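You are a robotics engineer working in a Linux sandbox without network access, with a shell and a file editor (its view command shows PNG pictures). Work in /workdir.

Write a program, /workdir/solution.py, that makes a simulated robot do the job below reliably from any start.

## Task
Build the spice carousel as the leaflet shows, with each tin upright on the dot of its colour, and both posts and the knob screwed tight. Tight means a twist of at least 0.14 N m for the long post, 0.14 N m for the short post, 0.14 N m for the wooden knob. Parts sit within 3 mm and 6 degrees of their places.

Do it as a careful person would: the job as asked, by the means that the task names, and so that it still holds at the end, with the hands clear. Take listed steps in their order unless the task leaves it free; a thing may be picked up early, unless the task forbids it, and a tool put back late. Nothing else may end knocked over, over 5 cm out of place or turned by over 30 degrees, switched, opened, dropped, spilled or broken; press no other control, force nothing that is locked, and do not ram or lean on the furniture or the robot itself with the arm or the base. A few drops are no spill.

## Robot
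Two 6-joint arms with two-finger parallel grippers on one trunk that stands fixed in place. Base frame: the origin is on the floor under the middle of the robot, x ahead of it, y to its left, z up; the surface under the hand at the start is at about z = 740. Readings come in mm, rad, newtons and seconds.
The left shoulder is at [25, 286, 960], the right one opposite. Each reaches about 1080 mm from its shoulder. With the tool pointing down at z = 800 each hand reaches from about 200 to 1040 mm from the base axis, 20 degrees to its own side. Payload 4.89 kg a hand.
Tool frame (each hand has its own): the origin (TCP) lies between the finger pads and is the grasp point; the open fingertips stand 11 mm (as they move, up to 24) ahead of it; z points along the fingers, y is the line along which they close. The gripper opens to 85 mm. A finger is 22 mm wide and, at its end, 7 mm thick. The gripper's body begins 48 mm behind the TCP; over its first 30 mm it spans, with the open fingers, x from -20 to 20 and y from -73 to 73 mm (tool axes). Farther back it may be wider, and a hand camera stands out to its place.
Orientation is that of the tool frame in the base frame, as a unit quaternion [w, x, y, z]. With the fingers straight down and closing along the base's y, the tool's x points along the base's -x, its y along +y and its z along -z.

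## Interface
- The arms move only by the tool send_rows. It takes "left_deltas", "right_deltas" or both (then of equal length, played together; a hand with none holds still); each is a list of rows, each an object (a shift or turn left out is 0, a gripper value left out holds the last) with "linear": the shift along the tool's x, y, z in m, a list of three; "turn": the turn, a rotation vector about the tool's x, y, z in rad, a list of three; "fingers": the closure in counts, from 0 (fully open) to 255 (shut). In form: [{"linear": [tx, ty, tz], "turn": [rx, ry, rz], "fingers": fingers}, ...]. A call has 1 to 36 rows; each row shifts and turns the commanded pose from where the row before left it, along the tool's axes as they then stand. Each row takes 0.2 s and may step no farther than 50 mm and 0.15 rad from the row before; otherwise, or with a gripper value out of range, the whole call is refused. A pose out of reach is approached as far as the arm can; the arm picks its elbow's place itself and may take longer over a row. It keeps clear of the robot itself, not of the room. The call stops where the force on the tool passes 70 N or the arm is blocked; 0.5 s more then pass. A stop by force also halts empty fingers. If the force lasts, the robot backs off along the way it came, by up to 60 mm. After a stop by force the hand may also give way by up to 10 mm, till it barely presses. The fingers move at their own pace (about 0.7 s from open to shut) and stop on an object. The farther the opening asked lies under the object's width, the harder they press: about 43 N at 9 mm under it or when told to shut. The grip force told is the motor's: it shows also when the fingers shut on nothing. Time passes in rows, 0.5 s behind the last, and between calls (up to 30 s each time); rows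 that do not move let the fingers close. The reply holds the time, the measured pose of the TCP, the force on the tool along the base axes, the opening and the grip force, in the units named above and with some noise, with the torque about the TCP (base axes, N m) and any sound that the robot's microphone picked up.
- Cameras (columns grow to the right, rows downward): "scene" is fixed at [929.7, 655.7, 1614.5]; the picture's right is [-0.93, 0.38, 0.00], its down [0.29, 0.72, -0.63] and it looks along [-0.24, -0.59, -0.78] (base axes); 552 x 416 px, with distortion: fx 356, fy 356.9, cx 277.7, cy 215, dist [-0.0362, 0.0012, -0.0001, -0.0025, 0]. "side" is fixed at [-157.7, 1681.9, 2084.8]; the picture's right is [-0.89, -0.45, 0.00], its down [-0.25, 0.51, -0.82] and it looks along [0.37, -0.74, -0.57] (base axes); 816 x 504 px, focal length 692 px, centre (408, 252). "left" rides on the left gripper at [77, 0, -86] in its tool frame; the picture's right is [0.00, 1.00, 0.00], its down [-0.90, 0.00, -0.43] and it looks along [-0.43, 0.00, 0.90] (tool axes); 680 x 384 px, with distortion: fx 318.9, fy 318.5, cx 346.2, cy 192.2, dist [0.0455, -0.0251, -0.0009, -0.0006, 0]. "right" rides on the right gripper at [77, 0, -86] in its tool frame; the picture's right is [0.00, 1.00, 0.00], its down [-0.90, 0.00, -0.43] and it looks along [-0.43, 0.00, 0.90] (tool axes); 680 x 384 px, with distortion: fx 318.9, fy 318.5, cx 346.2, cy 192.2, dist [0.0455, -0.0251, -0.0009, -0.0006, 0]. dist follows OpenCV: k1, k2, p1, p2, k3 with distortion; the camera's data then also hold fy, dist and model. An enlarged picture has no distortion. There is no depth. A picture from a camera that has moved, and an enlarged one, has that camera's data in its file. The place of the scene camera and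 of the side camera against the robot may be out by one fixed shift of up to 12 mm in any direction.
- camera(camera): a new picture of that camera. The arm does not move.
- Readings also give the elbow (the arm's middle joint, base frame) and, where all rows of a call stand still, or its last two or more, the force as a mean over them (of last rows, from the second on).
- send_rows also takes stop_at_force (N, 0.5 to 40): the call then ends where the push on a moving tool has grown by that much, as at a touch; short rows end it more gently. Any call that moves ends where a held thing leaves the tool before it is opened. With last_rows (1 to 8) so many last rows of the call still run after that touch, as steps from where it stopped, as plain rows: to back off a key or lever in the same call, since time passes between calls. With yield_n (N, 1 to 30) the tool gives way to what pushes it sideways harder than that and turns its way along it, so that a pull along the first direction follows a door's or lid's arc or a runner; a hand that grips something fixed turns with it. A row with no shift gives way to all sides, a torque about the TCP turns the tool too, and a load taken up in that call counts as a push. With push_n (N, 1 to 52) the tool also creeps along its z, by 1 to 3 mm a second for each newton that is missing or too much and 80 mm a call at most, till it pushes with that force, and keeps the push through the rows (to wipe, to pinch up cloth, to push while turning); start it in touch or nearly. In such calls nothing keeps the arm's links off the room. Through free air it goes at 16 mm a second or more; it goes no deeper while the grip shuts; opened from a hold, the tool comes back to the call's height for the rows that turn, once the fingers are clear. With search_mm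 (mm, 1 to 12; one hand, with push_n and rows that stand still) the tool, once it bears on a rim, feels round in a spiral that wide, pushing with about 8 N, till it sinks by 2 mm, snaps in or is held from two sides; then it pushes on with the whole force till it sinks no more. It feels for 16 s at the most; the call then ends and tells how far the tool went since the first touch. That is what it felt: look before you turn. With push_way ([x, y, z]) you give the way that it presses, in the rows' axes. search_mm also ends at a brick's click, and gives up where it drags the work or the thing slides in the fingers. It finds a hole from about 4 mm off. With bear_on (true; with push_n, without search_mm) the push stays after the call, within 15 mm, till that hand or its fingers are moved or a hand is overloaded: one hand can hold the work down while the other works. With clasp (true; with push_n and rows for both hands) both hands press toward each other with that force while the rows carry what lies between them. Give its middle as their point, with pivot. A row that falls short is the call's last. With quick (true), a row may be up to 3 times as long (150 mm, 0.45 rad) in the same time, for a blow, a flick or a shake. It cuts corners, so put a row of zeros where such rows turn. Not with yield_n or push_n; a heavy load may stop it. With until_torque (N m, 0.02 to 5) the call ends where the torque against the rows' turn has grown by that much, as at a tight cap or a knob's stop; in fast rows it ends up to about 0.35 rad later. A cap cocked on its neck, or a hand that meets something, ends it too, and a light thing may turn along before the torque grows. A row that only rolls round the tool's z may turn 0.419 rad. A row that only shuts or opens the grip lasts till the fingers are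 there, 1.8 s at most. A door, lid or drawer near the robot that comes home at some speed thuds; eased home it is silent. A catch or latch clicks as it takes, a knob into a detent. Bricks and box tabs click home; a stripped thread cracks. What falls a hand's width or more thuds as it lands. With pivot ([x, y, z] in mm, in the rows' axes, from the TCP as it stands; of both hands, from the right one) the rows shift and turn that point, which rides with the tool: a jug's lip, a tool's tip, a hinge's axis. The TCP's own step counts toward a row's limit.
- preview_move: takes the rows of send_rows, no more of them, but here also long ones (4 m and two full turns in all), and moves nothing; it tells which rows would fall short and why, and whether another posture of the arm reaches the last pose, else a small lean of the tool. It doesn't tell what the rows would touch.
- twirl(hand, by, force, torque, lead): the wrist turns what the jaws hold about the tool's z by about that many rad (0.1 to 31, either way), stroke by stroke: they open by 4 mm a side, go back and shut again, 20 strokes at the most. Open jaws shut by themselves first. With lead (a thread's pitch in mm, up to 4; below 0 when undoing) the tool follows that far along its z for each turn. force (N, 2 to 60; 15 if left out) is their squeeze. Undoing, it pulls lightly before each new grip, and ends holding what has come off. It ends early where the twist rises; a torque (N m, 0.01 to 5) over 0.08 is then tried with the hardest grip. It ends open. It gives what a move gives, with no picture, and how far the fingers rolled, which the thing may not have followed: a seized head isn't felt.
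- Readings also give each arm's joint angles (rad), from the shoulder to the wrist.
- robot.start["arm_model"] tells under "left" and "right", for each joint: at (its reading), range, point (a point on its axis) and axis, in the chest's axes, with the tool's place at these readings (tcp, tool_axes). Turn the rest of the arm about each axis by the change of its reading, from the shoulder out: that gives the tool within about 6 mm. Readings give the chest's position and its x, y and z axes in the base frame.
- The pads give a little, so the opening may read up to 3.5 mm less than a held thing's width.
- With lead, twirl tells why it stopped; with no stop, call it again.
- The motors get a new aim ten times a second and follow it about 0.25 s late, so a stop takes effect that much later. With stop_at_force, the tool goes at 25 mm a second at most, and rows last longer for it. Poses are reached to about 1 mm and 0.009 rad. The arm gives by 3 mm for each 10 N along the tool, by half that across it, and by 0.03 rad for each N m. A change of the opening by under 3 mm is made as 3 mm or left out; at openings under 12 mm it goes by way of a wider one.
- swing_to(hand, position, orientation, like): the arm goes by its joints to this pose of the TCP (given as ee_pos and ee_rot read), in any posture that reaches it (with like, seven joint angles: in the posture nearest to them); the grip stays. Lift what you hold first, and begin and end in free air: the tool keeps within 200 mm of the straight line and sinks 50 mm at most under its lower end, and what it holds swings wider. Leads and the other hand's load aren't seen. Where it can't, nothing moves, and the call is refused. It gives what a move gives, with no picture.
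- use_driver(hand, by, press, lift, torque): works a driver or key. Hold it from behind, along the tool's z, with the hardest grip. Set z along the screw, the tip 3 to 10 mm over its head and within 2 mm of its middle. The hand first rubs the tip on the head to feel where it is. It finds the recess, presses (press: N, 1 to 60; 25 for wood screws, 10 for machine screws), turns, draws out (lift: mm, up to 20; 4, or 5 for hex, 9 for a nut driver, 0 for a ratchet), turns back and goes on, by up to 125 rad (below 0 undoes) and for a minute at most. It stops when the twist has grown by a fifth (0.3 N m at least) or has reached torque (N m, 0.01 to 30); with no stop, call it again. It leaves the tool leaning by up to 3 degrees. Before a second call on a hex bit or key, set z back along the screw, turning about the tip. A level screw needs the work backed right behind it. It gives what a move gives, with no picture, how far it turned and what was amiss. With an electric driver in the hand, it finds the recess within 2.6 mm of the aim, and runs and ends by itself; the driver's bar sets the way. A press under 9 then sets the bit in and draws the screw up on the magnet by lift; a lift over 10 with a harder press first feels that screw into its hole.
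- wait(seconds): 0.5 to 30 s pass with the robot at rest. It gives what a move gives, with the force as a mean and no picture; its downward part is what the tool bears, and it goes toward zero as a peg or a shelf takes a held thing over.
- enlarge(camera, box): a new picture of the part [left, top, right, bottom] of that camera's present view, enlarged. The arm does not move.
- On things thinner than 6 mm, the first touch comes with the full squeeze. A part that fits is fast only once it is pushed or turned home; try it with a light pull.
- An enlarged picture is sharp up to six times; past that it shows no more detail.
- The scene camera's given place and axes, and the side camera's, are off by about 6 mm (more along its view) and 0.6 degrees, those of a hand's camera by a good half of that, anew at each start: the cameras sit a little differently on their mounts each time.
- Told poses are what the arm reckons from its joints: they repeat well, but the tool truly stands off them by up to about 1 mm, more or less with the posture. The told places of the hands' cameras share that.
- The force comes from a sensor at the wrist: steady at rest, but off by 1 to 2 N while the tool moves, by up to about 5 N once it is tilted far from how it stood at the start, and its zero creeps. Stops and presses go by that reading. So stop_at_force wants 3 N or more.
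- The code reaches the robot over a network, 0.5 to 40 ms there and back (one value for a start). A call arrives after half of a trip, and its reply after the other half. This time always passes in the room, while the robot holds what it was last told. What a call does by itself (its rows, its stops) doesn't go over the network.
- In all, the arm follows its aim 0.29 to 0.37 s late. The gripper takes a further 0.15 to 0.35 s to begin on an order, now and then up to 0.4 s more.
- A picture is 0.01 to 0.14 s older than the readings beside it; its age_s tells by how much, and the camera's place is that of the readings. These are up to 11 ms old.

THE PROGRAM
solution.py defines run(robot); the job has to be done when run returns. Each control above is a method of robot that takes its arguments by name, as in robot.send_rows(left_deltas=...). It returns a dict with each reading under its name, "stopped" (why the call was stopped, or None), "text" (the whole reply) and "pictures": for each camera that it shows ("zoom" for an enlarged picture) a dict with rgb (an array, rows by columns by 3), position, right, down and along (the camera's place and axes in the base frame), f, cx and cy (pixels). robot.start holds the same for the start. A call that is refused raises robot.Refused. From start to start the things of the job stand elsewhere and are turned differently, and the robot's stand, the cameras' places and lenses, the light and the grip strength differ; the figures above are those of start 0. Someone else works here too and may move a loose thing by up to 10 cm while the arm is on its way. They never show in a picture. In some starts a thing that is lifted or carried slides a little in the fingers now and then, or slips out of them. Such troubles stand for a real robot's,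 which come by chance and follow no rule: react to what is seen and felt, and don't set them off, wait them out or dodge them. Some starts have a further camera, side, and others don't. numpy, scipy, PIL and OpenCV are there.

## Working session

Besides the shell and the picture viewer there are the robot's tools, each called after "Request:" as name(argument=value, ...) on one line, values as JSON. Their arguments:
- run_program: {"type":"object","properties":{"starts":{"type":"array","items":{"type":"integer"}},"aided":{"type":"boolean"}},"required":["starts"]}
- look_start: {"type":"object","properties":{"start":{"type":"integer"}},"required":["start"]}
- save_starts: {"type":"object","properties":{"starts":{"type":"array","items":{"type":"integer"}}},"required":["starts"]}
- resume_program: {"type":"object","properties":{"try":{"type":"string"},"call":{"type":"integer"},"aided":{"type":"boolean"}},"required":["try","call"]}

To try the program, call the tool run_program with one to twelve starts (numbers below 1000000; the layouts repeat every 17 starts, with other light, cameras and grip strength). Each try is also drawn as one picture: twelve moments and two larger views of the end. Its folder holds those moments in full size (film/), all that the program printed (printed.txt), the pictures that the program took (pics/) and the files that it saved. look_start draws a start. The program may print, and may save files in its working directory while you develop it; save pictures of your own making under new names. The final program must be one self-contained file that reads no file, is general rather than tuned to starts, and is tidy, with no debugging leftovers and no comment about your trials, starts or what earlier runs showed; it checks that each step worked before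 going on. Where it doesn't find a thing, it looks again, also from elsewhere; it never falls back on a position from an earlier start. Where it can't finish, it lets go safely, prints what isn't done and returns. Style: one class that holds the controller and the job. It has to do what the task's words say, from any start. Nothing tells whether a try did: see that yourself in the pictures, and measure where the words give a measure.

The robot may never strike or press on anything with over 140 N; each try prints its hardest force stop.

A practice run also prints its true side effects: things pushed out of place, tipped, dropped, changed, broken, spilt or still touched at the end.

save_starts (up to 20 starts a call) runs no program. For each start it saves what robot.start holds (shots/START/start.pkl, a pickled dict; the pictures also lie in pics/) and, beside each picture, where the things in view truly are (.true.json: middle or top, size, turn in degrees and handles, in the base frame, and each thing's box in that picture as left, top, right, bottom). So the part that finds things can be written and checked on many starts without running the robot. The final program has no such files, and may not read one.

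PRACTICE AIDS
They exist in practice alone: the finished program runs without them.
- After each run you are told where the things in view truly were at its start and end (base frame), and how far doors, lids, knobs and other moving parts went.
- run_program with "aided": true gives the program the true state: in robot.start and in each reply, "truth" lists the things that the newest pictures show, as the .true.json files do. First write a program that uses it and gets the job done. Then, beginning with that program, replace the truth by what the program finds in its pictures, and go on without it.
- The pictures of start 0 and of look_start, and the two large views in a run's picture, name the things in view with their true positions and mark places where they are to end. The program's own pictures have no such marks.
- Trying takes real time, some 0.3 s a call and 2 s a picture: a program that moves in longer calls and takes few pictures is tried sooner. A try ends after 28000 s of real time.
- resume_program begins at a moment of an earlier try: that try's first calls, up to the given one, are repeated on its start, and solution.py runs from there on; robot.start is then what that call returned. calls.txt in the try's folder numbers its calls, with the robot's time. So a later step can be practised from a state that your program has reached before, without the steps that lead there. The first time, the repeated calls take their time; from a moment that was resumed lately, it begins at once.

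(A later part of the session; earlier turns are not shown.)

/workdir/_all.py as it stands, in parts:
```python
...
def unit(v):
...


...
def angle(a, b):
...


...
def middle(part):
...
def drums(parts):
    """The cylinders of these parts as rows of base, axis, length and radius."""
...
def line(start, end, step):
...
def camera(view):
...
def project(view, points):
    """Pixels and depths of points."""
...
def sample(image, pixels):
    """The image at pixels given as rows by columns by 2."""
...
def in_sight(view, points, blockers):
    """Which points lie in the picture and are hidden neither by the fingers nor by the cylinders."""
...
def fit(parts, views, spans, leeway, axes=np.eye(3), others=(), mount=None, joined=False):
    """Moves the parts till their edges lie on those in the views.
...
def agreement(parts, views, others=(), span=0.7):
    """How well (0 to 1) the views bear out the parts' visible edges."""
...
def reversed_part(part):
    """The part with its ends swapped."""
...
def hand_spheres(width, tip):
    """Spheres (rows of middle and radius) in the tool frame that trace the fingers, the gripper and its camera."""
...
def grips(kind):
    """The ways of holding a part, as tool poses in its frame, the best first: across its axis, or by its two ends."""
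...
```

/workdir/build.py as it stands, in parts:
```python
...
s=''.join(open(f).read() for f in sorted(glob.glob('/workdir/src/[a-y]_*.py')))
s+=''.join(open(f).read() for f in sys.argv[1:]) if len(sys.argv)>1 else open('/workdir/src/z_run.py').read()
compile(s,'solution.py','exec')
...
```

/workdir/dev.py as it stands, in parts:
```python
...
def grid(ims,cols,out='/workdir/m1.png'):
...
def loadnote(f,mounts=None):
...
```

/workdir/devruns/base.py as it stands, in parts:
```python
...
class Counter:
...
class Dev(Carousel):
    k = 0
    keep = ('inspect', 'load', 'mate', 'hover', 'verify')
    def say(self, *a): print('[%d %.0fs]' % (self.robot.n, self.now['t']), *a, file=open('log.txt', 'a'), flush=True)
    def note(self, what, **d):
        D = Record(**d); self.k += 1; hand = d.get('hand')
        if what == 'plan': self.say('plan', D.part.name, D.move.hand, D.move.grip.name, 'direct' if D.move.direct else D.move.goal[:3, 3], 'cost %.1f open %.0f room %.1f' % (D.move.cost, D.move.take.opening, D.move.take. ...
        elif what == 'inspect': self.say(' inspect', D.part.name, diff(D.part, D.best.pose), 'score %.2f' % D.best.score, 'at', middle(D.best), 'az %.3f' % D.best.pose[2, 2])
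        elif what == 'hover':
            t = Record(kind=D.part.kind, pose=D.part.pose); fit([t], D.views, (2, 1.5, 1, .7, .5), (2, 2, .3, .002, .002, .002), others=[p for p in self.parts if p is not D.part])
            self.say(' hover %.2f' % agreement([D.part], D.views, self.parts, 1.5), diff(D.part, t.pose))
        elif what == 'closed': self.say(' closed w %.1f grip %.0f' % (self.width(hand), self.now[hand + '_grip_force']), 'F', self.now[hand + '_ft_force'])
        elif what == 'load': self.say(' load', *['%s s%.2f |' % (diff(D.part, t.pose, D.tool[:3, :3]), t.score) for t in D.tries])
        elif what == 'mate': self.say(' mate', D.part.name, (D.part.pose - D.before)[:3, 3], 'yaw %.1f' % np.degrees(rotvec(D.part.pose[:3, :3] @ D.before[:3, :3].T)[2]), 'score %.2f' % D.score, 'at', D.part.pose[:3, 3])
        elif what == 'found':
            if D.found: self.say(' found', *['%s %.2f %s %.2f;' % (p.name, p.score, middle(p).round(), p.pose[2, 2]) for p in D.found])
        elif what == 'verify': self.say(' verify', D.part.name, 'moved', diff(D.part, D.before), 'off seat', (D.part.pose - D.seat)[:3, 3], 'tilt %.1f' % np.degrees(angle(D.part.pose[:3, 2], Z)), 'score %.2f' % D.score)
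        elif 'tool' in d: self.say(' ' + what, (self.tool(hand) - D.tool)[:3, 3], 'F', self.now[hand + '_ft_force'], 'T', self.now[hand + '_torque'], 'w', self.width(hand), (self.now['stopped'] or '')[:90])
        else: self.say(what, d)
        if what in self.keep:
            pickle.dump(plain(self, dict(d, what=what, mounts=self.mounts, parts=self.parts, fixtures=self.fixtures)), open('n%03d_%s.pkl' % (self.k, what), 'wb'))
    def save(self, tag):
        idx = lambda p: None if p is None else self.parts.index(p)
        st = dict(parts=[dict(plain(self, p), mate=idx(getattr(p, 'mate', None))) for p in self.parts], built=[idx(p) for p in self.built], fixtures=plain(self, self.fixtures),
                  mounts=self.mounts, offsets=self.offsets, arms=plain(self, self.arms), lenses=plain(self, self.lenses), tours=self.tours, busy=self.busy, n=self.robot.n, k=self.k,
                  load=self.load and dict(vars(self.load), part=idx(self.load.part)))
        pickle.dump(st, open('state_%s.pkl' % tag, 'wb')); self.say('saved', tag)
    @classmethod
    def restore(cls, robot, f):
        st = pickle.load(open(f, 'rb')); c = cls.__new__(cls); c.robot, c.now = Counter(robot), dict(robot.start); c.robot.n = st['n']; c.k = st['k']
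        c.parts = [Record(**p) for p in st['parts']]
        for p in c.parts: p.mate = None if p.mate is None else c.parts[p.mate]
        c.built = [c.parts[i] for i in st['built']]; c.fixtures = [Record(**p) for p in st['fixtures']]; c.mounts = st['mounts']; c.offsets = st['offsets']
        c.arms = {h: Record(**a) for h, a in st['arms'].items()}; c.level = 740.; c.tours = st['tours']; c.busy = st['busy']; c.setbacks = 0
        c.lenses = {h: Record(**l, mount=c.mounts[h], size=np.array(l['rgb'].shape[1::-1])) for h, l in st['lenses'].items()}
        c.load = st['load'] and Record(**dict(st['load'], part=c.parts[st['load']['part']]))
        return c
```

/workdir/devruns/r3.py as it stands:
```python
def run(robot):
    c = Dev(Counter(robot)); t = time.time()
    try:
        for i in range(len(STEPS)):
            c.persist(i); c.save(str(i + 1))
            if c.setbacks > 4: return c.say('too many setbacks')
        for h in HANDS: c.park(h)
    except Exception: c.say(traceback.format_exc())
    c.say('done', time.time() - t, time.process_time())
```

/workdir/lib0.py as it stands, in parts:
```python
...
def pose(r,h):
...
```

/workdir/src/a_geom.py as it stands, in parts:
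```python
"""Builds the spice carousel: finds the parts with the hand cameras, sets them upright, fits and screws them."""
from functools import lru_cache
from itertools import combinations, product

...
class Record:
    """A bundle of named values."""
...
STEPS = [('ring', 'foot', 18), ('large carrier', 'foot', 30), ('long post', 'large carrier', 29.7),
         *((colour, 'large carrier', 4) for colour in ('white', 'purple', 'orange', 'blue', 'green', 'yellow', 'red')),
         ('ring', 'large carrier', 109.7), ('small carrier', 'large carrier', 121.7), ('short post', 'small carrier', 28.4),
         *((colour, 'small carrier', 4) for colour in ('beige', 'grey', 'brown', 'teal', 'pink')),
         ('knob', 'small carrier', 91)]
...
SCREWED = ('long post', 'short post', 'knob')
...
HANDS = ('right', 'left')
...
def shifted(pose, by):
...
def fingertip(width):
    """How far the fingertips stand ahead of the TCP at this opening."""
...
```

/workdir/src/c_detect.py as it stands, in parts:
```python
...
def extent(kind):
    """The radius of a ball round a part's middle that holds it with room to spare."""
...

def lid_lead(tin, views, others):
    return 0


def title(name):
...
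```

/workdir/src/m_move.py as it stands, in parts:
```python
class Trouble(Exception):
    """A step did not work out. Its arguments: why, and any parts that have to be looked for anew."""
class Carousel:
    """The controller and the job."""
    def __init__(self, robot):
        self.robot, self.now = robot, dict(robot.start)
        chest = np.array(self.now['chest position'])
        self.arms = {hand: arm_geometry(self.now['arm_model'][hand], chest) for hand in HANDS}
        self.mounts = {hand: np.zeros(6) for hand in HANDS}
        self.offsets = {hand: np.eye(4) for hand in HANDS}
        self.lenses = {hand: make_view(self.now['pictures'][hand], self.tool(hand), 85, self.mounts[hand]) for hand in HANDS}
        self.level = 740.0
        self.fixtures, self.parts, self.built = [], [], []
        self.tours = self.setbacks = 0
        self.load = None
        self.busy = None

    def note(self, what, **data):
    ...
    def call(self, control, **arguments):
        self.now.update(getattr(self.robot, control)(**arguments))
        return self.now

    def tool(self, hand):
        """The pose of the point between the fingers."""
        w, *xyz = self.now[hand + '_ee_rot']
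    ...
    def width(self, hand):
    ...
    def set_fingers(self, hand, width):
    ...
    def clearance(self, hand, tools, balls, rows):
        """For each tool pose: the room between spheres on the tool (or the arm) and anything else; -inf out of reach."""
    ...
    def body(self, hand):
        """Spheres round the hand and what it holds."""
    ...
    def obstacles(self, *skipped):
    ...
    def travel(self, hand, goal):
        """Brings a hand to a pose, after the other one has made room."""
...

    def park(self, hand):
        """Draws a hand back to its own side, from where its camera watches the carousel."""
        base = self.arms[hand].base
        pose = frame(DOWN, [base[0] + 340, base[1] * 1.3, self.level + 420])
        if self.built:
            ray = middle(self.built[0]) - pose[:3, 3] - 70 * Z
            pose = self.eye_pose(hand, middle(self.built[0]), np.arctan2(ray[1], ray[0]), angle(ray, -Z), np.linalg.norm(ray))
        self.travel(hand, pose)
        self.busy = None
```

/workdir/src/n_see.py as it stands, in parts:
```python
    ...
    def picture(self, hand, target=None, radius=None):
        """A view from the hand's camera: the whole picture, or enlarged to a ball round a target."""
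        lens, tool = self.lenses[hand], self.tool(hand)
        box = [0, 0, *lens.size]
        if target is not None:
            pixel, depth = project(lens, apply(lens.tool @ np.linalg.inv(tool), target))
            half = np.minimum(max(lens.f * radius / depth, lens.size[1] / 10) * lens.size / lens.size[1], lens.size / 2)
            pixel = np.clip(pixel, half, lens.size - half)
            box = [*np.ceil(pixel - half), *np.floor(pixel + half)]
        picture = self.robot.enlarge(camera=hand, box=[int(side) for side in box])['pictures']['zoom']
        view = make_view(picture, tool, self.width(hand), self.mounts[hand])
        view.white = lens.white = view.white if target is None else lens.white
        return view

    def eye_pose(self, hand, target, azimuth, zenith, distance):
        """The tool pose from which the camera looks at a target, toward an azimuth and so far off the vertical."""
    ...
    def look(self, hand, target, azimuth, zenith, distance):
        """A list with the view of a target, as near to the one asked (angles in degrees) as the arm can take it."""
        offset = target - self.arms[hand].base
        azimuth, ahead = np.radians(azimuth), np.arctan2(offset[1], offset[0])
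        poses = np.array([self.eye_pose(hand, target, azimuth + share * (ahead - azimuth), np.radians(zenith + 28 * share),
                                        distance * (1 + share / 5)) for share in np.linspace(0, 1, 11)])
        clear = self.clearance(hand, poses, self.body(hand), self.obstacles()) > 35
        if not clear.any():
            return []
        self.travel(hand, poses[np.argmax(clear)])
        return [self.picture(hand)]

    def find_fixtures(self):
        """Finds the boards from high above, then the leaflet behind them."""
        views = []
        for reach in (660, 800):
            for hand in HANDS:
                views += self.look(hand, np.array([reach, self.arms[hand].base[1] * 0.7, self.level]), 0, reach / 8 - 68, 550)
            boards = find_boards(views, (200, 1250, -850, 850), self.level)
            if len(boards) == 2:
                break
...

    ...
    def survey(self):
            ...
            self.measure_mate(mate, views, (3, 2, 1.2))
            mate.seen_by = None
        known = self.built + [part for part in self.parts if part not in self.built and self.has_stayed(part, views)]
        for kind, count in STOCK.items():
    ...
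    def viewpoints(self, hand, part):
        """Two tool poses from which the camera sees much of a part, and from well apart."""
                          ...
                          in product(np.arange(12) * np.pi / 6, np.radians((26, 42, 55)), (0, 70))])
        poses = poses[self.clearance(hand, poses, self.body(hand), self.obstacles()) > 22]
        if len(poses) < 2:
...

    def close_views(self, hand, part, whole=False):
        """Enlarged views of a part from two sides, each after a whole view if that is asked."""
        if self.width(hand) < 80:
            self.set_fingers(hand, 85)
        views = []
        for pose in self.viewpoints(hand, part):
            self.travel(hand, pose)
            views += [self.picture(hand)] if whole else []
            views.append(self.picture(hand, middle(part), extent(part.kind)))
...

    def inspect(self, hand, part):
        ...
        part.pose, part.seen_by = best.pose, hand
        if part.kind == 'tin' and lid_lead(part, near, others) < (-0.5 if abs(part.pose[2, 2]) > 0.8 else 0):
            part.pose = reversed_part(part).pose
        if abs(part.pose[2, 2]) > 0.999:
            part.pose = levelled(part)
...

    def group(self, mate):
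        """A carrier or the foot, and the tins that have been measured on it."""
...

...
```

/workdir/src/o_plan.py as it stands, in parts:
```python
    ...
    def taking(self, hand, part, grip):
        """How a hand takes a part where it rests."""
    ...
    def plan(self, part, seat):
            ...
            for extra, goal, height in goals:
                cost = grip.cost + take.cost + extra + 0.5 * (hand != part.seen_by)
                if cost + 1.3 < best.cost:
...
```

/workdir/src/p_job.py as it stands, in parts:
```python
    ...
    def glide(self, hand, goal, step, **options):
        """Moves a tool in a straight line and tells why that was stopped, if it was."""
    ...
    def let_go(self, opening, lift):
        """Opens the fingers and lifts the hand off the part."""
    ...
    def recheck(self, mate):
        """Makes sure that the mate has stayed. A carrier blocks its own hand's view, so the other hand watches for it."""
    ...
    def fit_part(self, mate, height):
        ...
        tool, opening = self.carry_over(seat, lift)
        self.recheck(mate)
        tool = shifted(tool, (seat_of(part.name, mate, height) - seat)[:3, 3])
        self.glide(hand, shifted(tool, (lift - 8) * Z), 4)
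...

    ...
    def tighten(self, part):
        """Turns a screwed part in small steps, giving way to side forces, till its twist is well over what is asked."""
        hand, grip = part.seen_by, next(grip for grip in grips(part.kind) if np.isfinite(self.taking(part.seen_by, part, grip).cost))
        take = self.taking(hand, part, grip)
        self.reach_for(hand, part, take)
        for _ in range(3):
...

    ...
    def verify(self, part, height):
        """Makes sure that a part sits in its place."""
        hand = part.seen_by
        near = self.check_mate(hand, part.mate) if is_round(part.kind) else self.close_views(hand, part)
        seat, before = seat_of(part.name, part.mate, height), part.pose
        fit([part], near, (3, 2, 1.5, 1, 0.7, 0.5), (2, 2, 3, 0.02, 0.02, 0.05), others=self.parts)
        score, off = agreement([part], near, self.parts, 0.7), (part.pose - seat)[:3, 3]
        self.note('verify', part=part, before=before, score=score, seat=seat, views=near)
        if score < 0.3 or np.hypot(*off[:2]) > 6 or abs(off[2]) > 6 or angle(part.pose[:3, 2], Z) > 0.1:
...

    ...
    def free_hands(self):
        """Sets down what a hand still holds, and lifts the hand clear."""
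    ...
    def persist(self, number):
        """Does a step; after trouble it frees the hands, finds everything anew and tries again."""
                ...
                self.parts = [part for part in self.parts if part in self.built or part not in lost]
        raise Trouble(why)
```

View /workdir/m1.png

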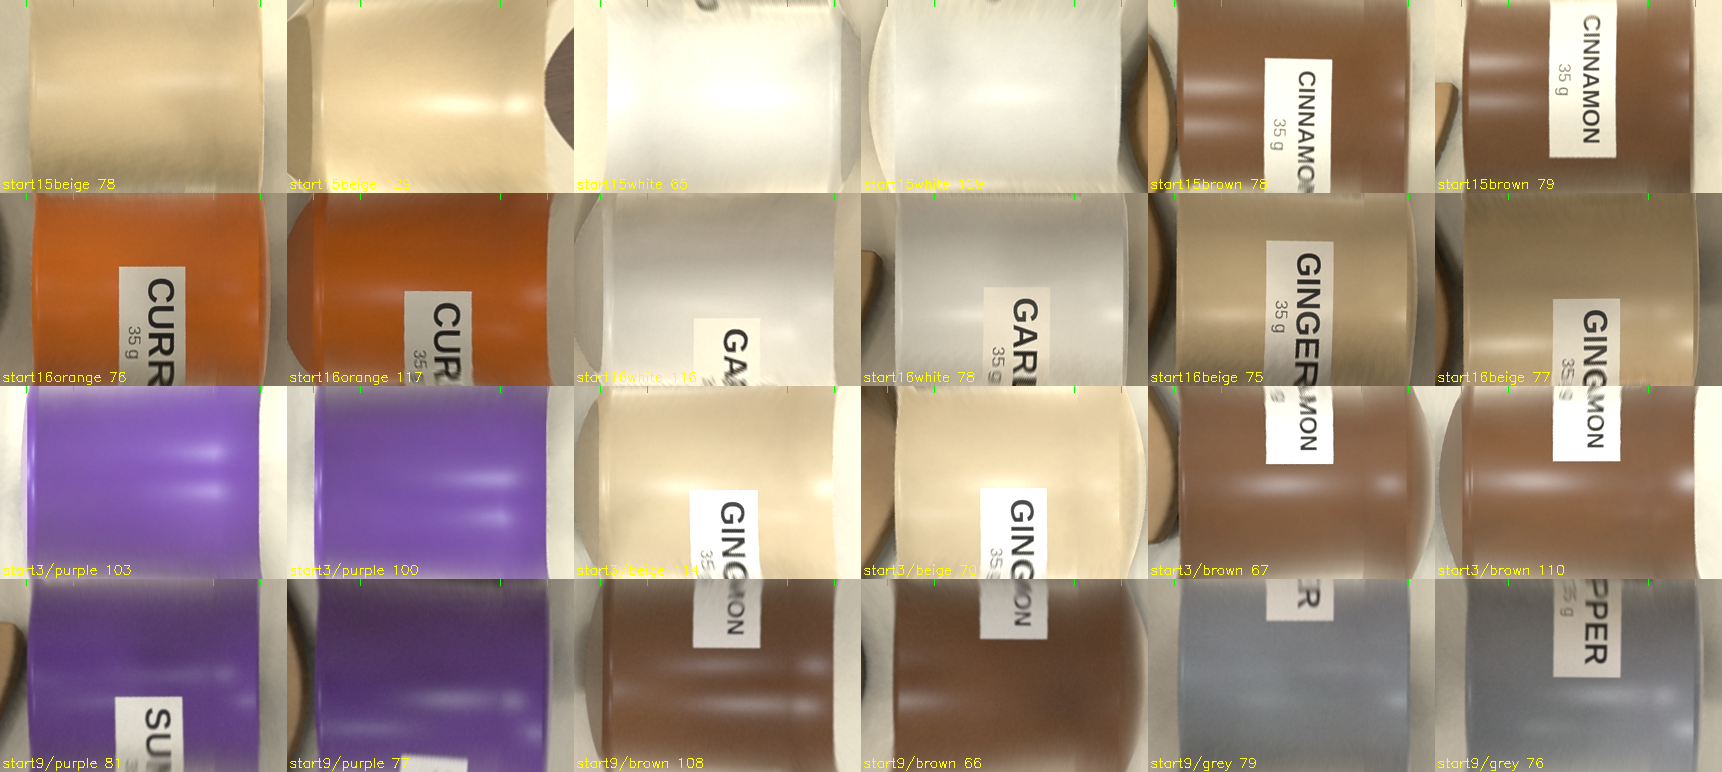

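```bash
cd /workdir && export OMP_NUM_THREADS=1 OPENBLAS_NUM_THREADS=1 && cat > t13.py <<'E'
from dev import *
def skin(t,v,others):
    eye=camera(v)[:3,3]; ax=t.pose[:3,2]; o=t.pose[:3,3]
    side=unit(np.cross(ax,eye-o)); to=np.cross(side,ax)
    zs=np.arange(0,70.1,.5); an=np.arange(-1.1,1.1,.025)
    pts=o+zs[None,:,None]*ax+21.6*(np.cos(an)[:,None,None]*to+np.sin(an)[:,None,None]*side)
    seen=in_sight(v,pts.reshape(-1,3),drums(others)).reshape(pts.shape[:2])
    return zs,np.log(sample(v.rgb,project(v,pts)[0]).mean(2)+10),seen
def lead(t,views,others):
    num=den=0; st=0
    for v in views:
        zs,im,seen=skin(t,v,others)
        ok=seen[:,(zs>19)&(zs<51)].all(1)
        sharp=np.abs(im-cv2.GaussianBlur(im,(0,0),2))>0.05
        p=sharp[ok].sum(0)*(abs(zs-35)<14.5)
        num+=p@(zs-35);den+=p.sum()
        d=np.median(im[:,3:]-im[:,:-3],0); zz=zs[:-3]+.75
        d=np.abs(d-cv2.GaussianBlur(d[None],(0,0),4)[0])
        st+=d[abs(zz-56)<1.3].max()-d[abs(zz-14)<1.3].max()
    return num/(den+100),den,st*1000
for f in sorted(glob.glob('runs/020_*/n*_inspect.pkl'))+sorted(glob.glob('runs/019_*/n*_inspect.pkl')):
    d=loadnote(f); t=d.best
    if t.kind!='tin' or t.score<.4: continue
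    r=reversed_part(t); fit([r],d.near,(2,1.5,1,.7,.5),(3,3,2,.05,.05,.05),others=d.others)
    print(f[5:16],d.part.name,'az %.1f'%t.pose[2,2],'fit %.2f rev %.2f'%(agreement([t],d.near,d.others,.5),agreement([r],d.near,d.others,.5)),'lead %.1f n %d step %.0f'%lead(t,d.near,d.others),'| rev lead %.1f n %d step %.0f'%lead(r,d.near,d.others))
E
python t13.py
```

```text
020_start15 beige az 0.0 fit 0.68 rev 0.63 lead 0.0 n 0 step 7 | rev lead 0.0 n 0 step -7
020_start15 white az 0.0 fit 0.53 rev 0.54 lead 0.0 n 0 step -4 | rev lead 0.0 n 0 step 4
020_start15 brown az -0.0 fit 0.69 rev 0.62 lead 2.1 n 4484 step 7 | rev lead -1.8 n 4524 step -5
020_start16 orange az -0.0 fit 0.72 rev 0.61 lead 3.4 n 3460 step -1 | rev lead -3.5 n 3570 step -5
020_start16 white az 0.0 fit 0.64 rev 0.61 lead 4.8 n 1276 step 1 | rev lead -3.9 n 1320 step -2
020_start16 beige az 0.0 fit 0.60 rev 0.56 lead 3.2 n 3199 step 3 | rev lead -2.0 n 3165 step -3
020_start3/ purple az -0.0 fit 0.75 rev 0.64 lead 0.0 n 0 step 6 | rev lead 0.0 n 0 step -6
020_start3/ beige az -0.0 fit 0.69 rev 0.60 lead 3.5 n 2091 step -1 | rev lead -3.8 n 2193 step 1
020_start3/ brown az -0.0 fit 0.68 rev 0.63 lead 3.3 n 2144 step 4 | rev lead -3.2 n 2064 step -5
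020_start9/ purple az -0.0 fit 0.62 rev 0.57 lead 2.6 n 1149 step 3 | rev lead -1.9 n 1193 step -6
020_start9/ brown az -0.0 fit 0.67 rev 0.62 lead 3.1 n 1670 step 7 | rev lead -2.9 n 1607 step -5
020_start9/ grey az -0.0 fit 0.64 rev 0.60 lead 3.5 n 1799 step 3 | rev lead -1.6 n 1785 step -8
019_start0/ white az 1.0 fit 0.69 rev 0.71 lead 3.5 n 425 step 12 | rev lead -2.1 n 433 step -6
019_start0/ white az 1.0 fit 0.69 rev 0.69 lead 1.8 n 1213 step 8 | rev lead -0.6 n 1253 step -11
019_start0/ white az 1.0 fit 0.65 rev 0.67 lead 1.3 n 1513 step 5 | rev lead -0.4 n 1482 step -7
019_start0/ purple az 1.0 fit 0.66 rev 0.65 lead -1.2 n 306 step 17 | rev lead 1.3 n 287 step -14
019_start0/ purple az 1.0 fit 0.74 rev 0.72 lead -0.4 n 282 step 23 | rev lead 1.1 n 263 step -25
019_start0/ orange az 1.0 fit 0.66 rev 0.65 lead -0.6 n 331 step 7 | rev lead 1.4 n 330 step -6
019_start0/ blue az 1.0 fit 0.69 rev 0.67 lead 0.9 n 1635 step 25 | rev lead 0.3 n 1642 step -18
019_start0/ blue az 1.0 fit 0.70 rev 0.70 lead 0.7 n 2505 step 25 | rev lead 0.0 n 2530 step -18
019_start0/ green az 1.0 fit 0.67 rev 0.65 lead -0.5 n 790 step 18 | rev lead 1.3 n 768 step -18
019_start0/ yellow az 1.0 fit 0.68 rev 0.64 lead 1.4 n 1963 step 11 | rev lead -0.3 n 1972 step -13
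019_start0/ red az 1.0 fit 0.77 rev 0.75 lead -0.4 n 520 step 24 | rev lead 1.2 n 534 step -15
019_start0/ beige az 1.0 fit 0.66 rev 0.67 lead 1.6 n 2076 step 1 | rev lead -0.7 n 2043 step -4
019_start0/ grey az 1.0 fit 0.58 rev 0.56 lead 2.0 n 2784 step 13 | rev lead -0.8 n 2855 step -21
```

```bash
cd /workdir && export OMP_NUM_THREADS=1 OPENBLAS_NUM_THREADS=1 && cat > t12.py <<'E'
from dev import *
ims=[]
for f in sorted(glob.glob('runs/019_*/n*_inspect.pkl')):
    d=loadnote(f); t=d.best
    if t.kind!='tin' or t.score<.4: continue
    for v in d.near:
        eye=camera(v)[:3,3]; ax=t.pose[:3,2]; o=t.pose[:3,3]
        to=eye-middle(t); to=unit(to-ax*(to@ax)); side=np.cross(ax,to)
        zs=np.arange(-8,78,.4); an=np.arange(-1.1,1.1,.018)
        pts=o+zs[None,:,None]*ax+21.6*(np.cos(an)[:,None,None]*to+np.sin(an)[:,None,None]*side)
        im=np.clip(sample(v.rgb,project(v,pts)[0])[:,:,::-1]*1.2,0,255).astype(np.uint8).copy()
        for z in (0,14,27.5,47.5,56,70): x=int((z+8)/.4); cv2.line(im,(x,0),(x,6),(0,255,0),1)
        cv2.putText(im,d.part.name+' %d'%np.degrees(angle(eye-middle(t),ax)),(2,118),0,.45,(0,255,255))
        ims.append(im)
grid(ims,6)
E
python t12.py
```

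```text
(no output)
```

View /workdir/m1.png

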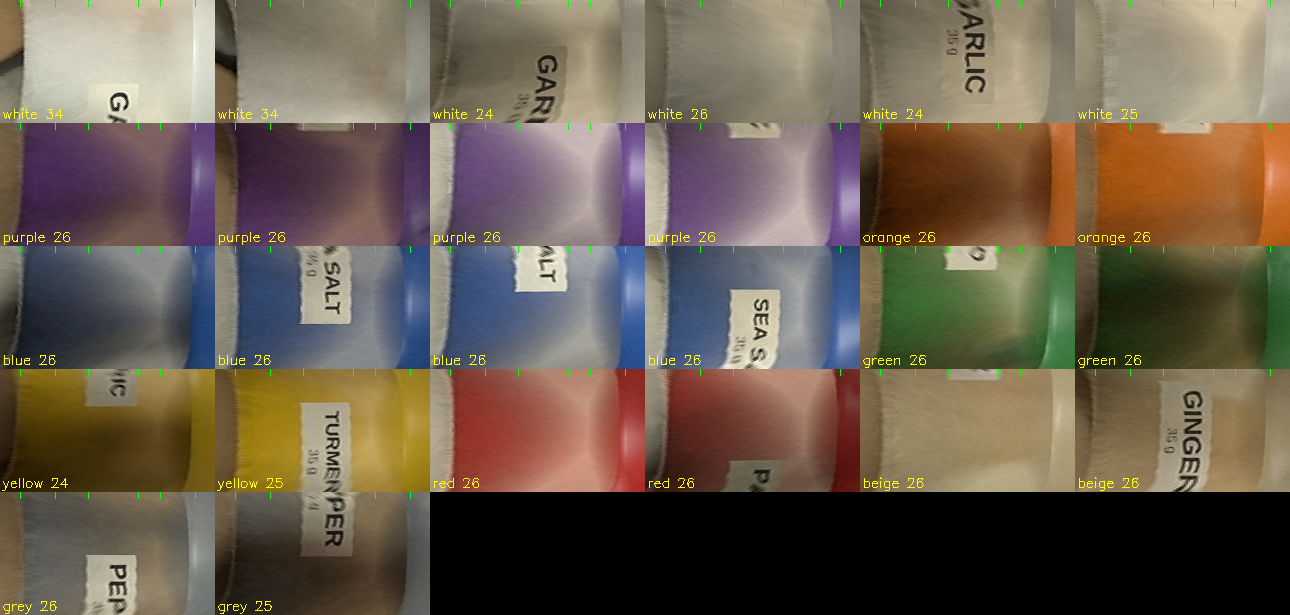

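```bash
cd /workdir && grep -A12 -E "plan (long|short) post" runs/019_start0/log.txt | grep -E "load|plan" | cut -c1-150 | head -14; python - <<'E'
def sub(f,a,b,n=1):
    s=open(f).read(); assert s.count(a)>=1,(f,a); open(f,'w').write(s.replace(a,b) if n==0 else s.replace(a,b,n))
sub('src/a_geom.py',"from itertools import combinations, product","from itertools import product")
sub('src/c_detect.py','''def lid_lead(tin, views, others):
    return 0
''','''def label_side(tin, views, others):
    """1 if a tin's label lies nearer to the end taken for its top, as it should, -1 if nearer to the other, 0 if unseen."""
    base, axis, heights = tin.pose[:3, 3], tin.pose[:3, 2], np.arange(-20, 20.1, 0.5)
    arc, marks = np.arange(-1.1, 1.1, 0.025)[:, None, None], np.zeros(len(heights))
    for view in views:
        ray = camera(view)[:3, 3] - middle(tin)
        if abs(unit(ray) @ axis) < 0.65:
            side = unit(np.cross(axis, ray))
            points = middle(tin) + heights[:, None] * axis + 21.6 * (np.cos(arc) * np.cross(side, axis) + np.sin(arc) * side)
            seen = in_sight(view, points.reshape(-1, 3), drums(others)).reshape(points.shape[:2]).all(1)
            skin = np.log(sample(view.rgb, project(view, points)[0]).mean(2) + 10)
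            marks += np.sum(np.abs(skin - cv2.GaussianBlur(skin, (0, 0), 2))[seen] > 0.05, 0) * (np.abs(heights) < 14.5)
    lead = marks @ heights / (marks.sum() + 300)
    return np.sign(lead) * (abs(lead) > 1.1)
'''.replace("base, axis, heights = tin.pose[:3, 3], tin.pose[:3, 2]","axis, heights = tin.pose[:3, 2]"))
m='src/m_move.py'
sub(m,"        self.fixtures, self.parts, self.built = [], [], []\n","        self.fixtures, self.parts, self.built = [], [], []\n        self.unread = set()\n")
sub(m,'''        self.now.update(getattr(self.robot, control)(**arguments))
''','''        try:
            self.now.update(getattr(self.robot, control)(**arguments))
        except self.robot.Refused as refusal:
            raise Trouble(f'the robot refused a call: {refusal}') from refusal
''')
sub(m,'''    def park(self, hand):''','''    def open_at(self, hand, pose):
        """Brings a hand to a pose in free air and opens it, so that its camera sees past the fingers."""
        self.travel(hand, pose)
        if self.width(hand) < 80 and not self.load:
            self.set_fingers(hand, 85)

    def roomy(self, hand, poses, room):
        """Which tool poses leave so much room round the hand, as it is and open."""
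        return self.clearance(hand, poses, np.vstack([self.body(hand), hand_spheres(85, fingertip(85))]), self.obstacles()) > room

    def park(self, hand):''')
sub(m,"        self.travel(hand, pose)\n        self.busy = None","        self.open_at(hand, pose)\n        self.busy = None")
n='src/n_see.py'
sub(n,"self.robot.enlarge(camera=hand, box=[int(side) for side in box])['pictures']['zoom']","self.call('enlarge', camera=hand, box=[int(side) for side in box])['pictures']['zoom']")
sub(n,"clear = self.clearance(hand, poses, self.body(hand), self.obstacles()) > 35","clear = self.roomy(hand, poses, 35)")
sub(n,"        self.travel(hand, poses[np.argmax(clear)])","        self.open_at(hand, poses[np.argmax(clear)])")
sub(n,"poses = poses[self.clearance(hand, poses, self.body(hand), self.obstacles()) > 22]","poses = poses[self.roomy(hand, poses, 22)]")
sub(n,'''        if self.width(hand) < 80:
            self.set_fingers(hand, 85)
        views = []
        for pose in self.viewpoints(hand, part):
            self.travel(hand, pose)''','''        views = []
        for pose in self.viewpoints(hand, part):
            self.open_at(hand, pose)''')
sub(n,'''        if part.kind == 'tin' and lid_lead(part, near, others) < (-0.5 if abs(part.pose[2, 2]) > 0.8 else 0):
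            part.pose = reversed_part(part).pose
''','''        if part.kind == 'tin' and (part.pose[2, 2] < 0.8 or part.name in self.unread):
            self.find_lid(hand, part, near, others)
''')
sub(n,'''    def group(self, mate):''','''    def find_lid(self, hand, tin, views, others):
        """Tells a tin's top by its label. If that is hidden while the tin lies, it is sought all round once it stands."""
        side, ray = label_side(tin, views, others), middle(tin) - self.arms[hand].base
        for aside in np.radians((90, -90, 0, 180, 45, -45)) if abs(tin.pose[2, 2]) > 0.8 else ():
            poses = np.array([self.eye_pose(hand, middle(tin), np.arctan2(ray[1], ray[0]) + aside, 1.0, far) for far in (210, 280)])
            poses = poses[self.roomy(hand, poses, 22)]
            if len(poses) and not side:
                self.open_at(hand, poses[0])
                views, copy = [self.picture(hand, middle(tin), extent('tin'))], Record(kind='tin', pose=tin.pose)
                fit([copy], views, (2, 1.5, 1, 0.7), (1.5, 1.5, 1.5, 0.005, 0.005, 0.005), others=others)
                side = label_side(copy, views, others)
                self.note('label', part=copy, views=views, side=side)
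        self.note('lid', name=tin.name, side=side)
        self.unread = self.unread - {tin.name} if side else self.unread | {tin.name}
        if side < 0:
            tin.pose = reversed_part(tin).pose

    def group(self, mate):''')
sub(n,"            mate.seen_by = None\n","        for part in self.built:\n            part.seen_by = None\n")
sub('src/o_plan.py',"0.5 * (hand != part.seen_by)","0.7 * (hand != (part.seen_by or self.busy))")
p='src/p_job.py'
sub(p,'''        hand, grip = part.seen_by, next(grip for grip in grips(part.kind) if np.isfinite(self.taking(part.seen_by, part, grip).cost))
        take = self.taking(hand, part, grip)
''','''        hand = part.seen_by
        take, grip = min(((self.taking(hand, part, grip), grip) for grip in grips(part.kind) if grip.lean == 0),
                         key=lambda pair: pair[0].cost + pair[1].cost)
        if np.isinf(take.cost):
            raise Trouble(f'the {hand} hand cannot reach the {part.name}')
''')
sub(p,'''        hand = part.seen_by
        near = self.check_mate''','''        hand = part.seen_by = part.seen_by or min(HANDS, key=lambda hand: np.linalg.norm(self.arms[hand].base - middle(part)))
        near = self.check_mate''')
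sub(p,'''        self.recheck(mate)
        tool = shifted''','''        held = self.load.pose
        if part.kind in SCREWED and (abs(held[0, 2]) > 0.045 or abs(held[0, 3] - held[2, 3] * held[0, 2] / held[2, 2]) > 2):
            raise Trouble(f'the {part.name} has slid askew in the fingers')
        self.recheck(mate)
        tool = shifted''')
s=open(p).read()
s=s.replace('''        raise Trouble(why)
''','''        raise Trouble(why)

    def withdraw(self):
        """Lets go of anything that is still held, on whatever is below it if need be, and draws both hands back."""
        with suppress(Trouble):
            self.free_hands()
        with suppress(Trouble):
            if self.load:
                hand, tool = self.load.hand, self.tool(self.load.hand)
                self.glide(hand, shifted(tool, (self.level - tool[2, 3]) * Z), 5, stop_at_force=4)
                self.let_go(self.load.width + 10, 60)
        for hand in HANDS:
            with suppress(Trouble):
                self.park(hand)

    def build(self):
        """Follows the leaflet and tells how far it got."""
        for number in range(len(STEPS)):
            try:
                self.persist(number)
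            except Trouble as trouble:
                print(f'Stopped: {trouble.args[0]}. Not done:', ', '.join(title(step[0]) for step in STEPS[number:]))
                break
        else:
            print('The carousel is built, and both posts and the knob are tight.')
        self.withdraw()
''')
open(p,'w').write(s)
sub('src/a_geom.py',"from functools","from contextlib import suppress\nfrom functools")
open('src/z_run.py','w').write('''

def run(robot):
    Carousel(robot).build()
''')
b='devruns/base.py'
sub(b,"'hover', 'verify')","'hover', 'verify', 'label')")
sub(b,"        elif 'tool' in d:","        elif what == 'label': self.say(' label', D.side)\n        elif what == 'stayed': pass\n        elif 'tool' in d:")
sub(b,"tours=self.tours,","tours=self.tours, unread=self.unread,")
sub(b,"c.tours = st['tours'];","c.tours = st['tours']; c.unread = st['unread'];")
sub(b,"    @classmethod","    def persist(self, i):\n        super().persist(i); self.save(str(i + 1))\n        if self.setbacks > 7: raise Trouble('too many setbacks')\n    @classmethod")
open('devruns/r3.py','w').write('''def run(robot):
    c = Dev(Counter(robot)); t = time.time()
    try: c.build()
    except Exception: c.say(traceback.format_exc())
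    c.say('done', len(c.built), time.time() - t, time.process_time())
''')
E
export OMP_NUM_THREADS=1 OPENBLAS_NUM_THREADS=1; python - <<'E'
from dev import *
for f in sorted(glob.glob('runs/020_*/n*_inspect.pkl')):
    d=loadnote(f); print(d.part.name,label_side(d.best,d.near,d.others),label_side(reversed_part(d.best),d.near,d.others),end=' | ')
E
python build.py devruns/base.py devruns/r3.py; grep -n "enlarge" -r runs/020_start3/calls.txt | head -2 | cut -c1-200
```

```text
[121 253s] plan long post right (0, 72, 3) direct cost 4.2 open 42 room 10.8
[134 279s] plan long post right (0, 72, 3) direct cost 3.7 open 42 room 10.8
[144 295s]  load [0.1 0.2 0.3] 0.8deg s0.58 | [-4.7 -0.   8.8] 2.3deg s0.44 |
[146 300s]  load [ 0.2  0.1 -0.1] 0.1deg s0.70 | [-2.4  0.1 11.3] 13.1deg s0.43 |
[849 1773s] plan short post right (72, 35, 3) [ 829.25 -497.07  740.01] cost 14.4 open 42 room 12.5
[856 1794s] plan short post right (72, 35, 3) [ 829.25 -497.07  740.01] cost 13.9 open 42 room 12.3
[866 1819s]  load [ 0.6 -0.8 -0.8] 0.3deg s0.64 | [ 0.6 -0.8 -0.8] 0.3deg s0.64 |
[869 1829s]  load [-1.2 -0.7 -0.5] 0.2deg s0.74 | [-1.3 -0.7 -0.4] 0.2deg s0.74 |
[873 1840s] plan short post right (0, 45, 10) direct cost 3.3 open 42 room 16.9
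[886 1865s] plan short post right (0, 45, 10) direct cost 2.7 open 42 room 17.1
[896 1882s]  load [ 0.  -0.3 -0.8] 0.2deg s0.63 | [-0.7 -0.3  0.2] 0.7deg s0.61 |
[899 1891s]  load [0.1 0.5 0.1] 0.3deg s0.66 | [-0.1  0.5  0.4] 0.4deg s0.67 |
beige 0.0 0.0 | white 0.0 0.0 | brown 1.0 -1.0 | orange 1.0 -1.0 | white 1.0 -1.0 | beige 1.0 -1.0 | purple 0.0 0.0 | beige 1.0 -1.0 | brown 1.0 -1.0 | purple 1.0 -1.0 | brown 1.0 -1.0 | grey 1.0 -1.0 | 2:2 2.8 s enlarge
5:5 8.7 s enlarge
```

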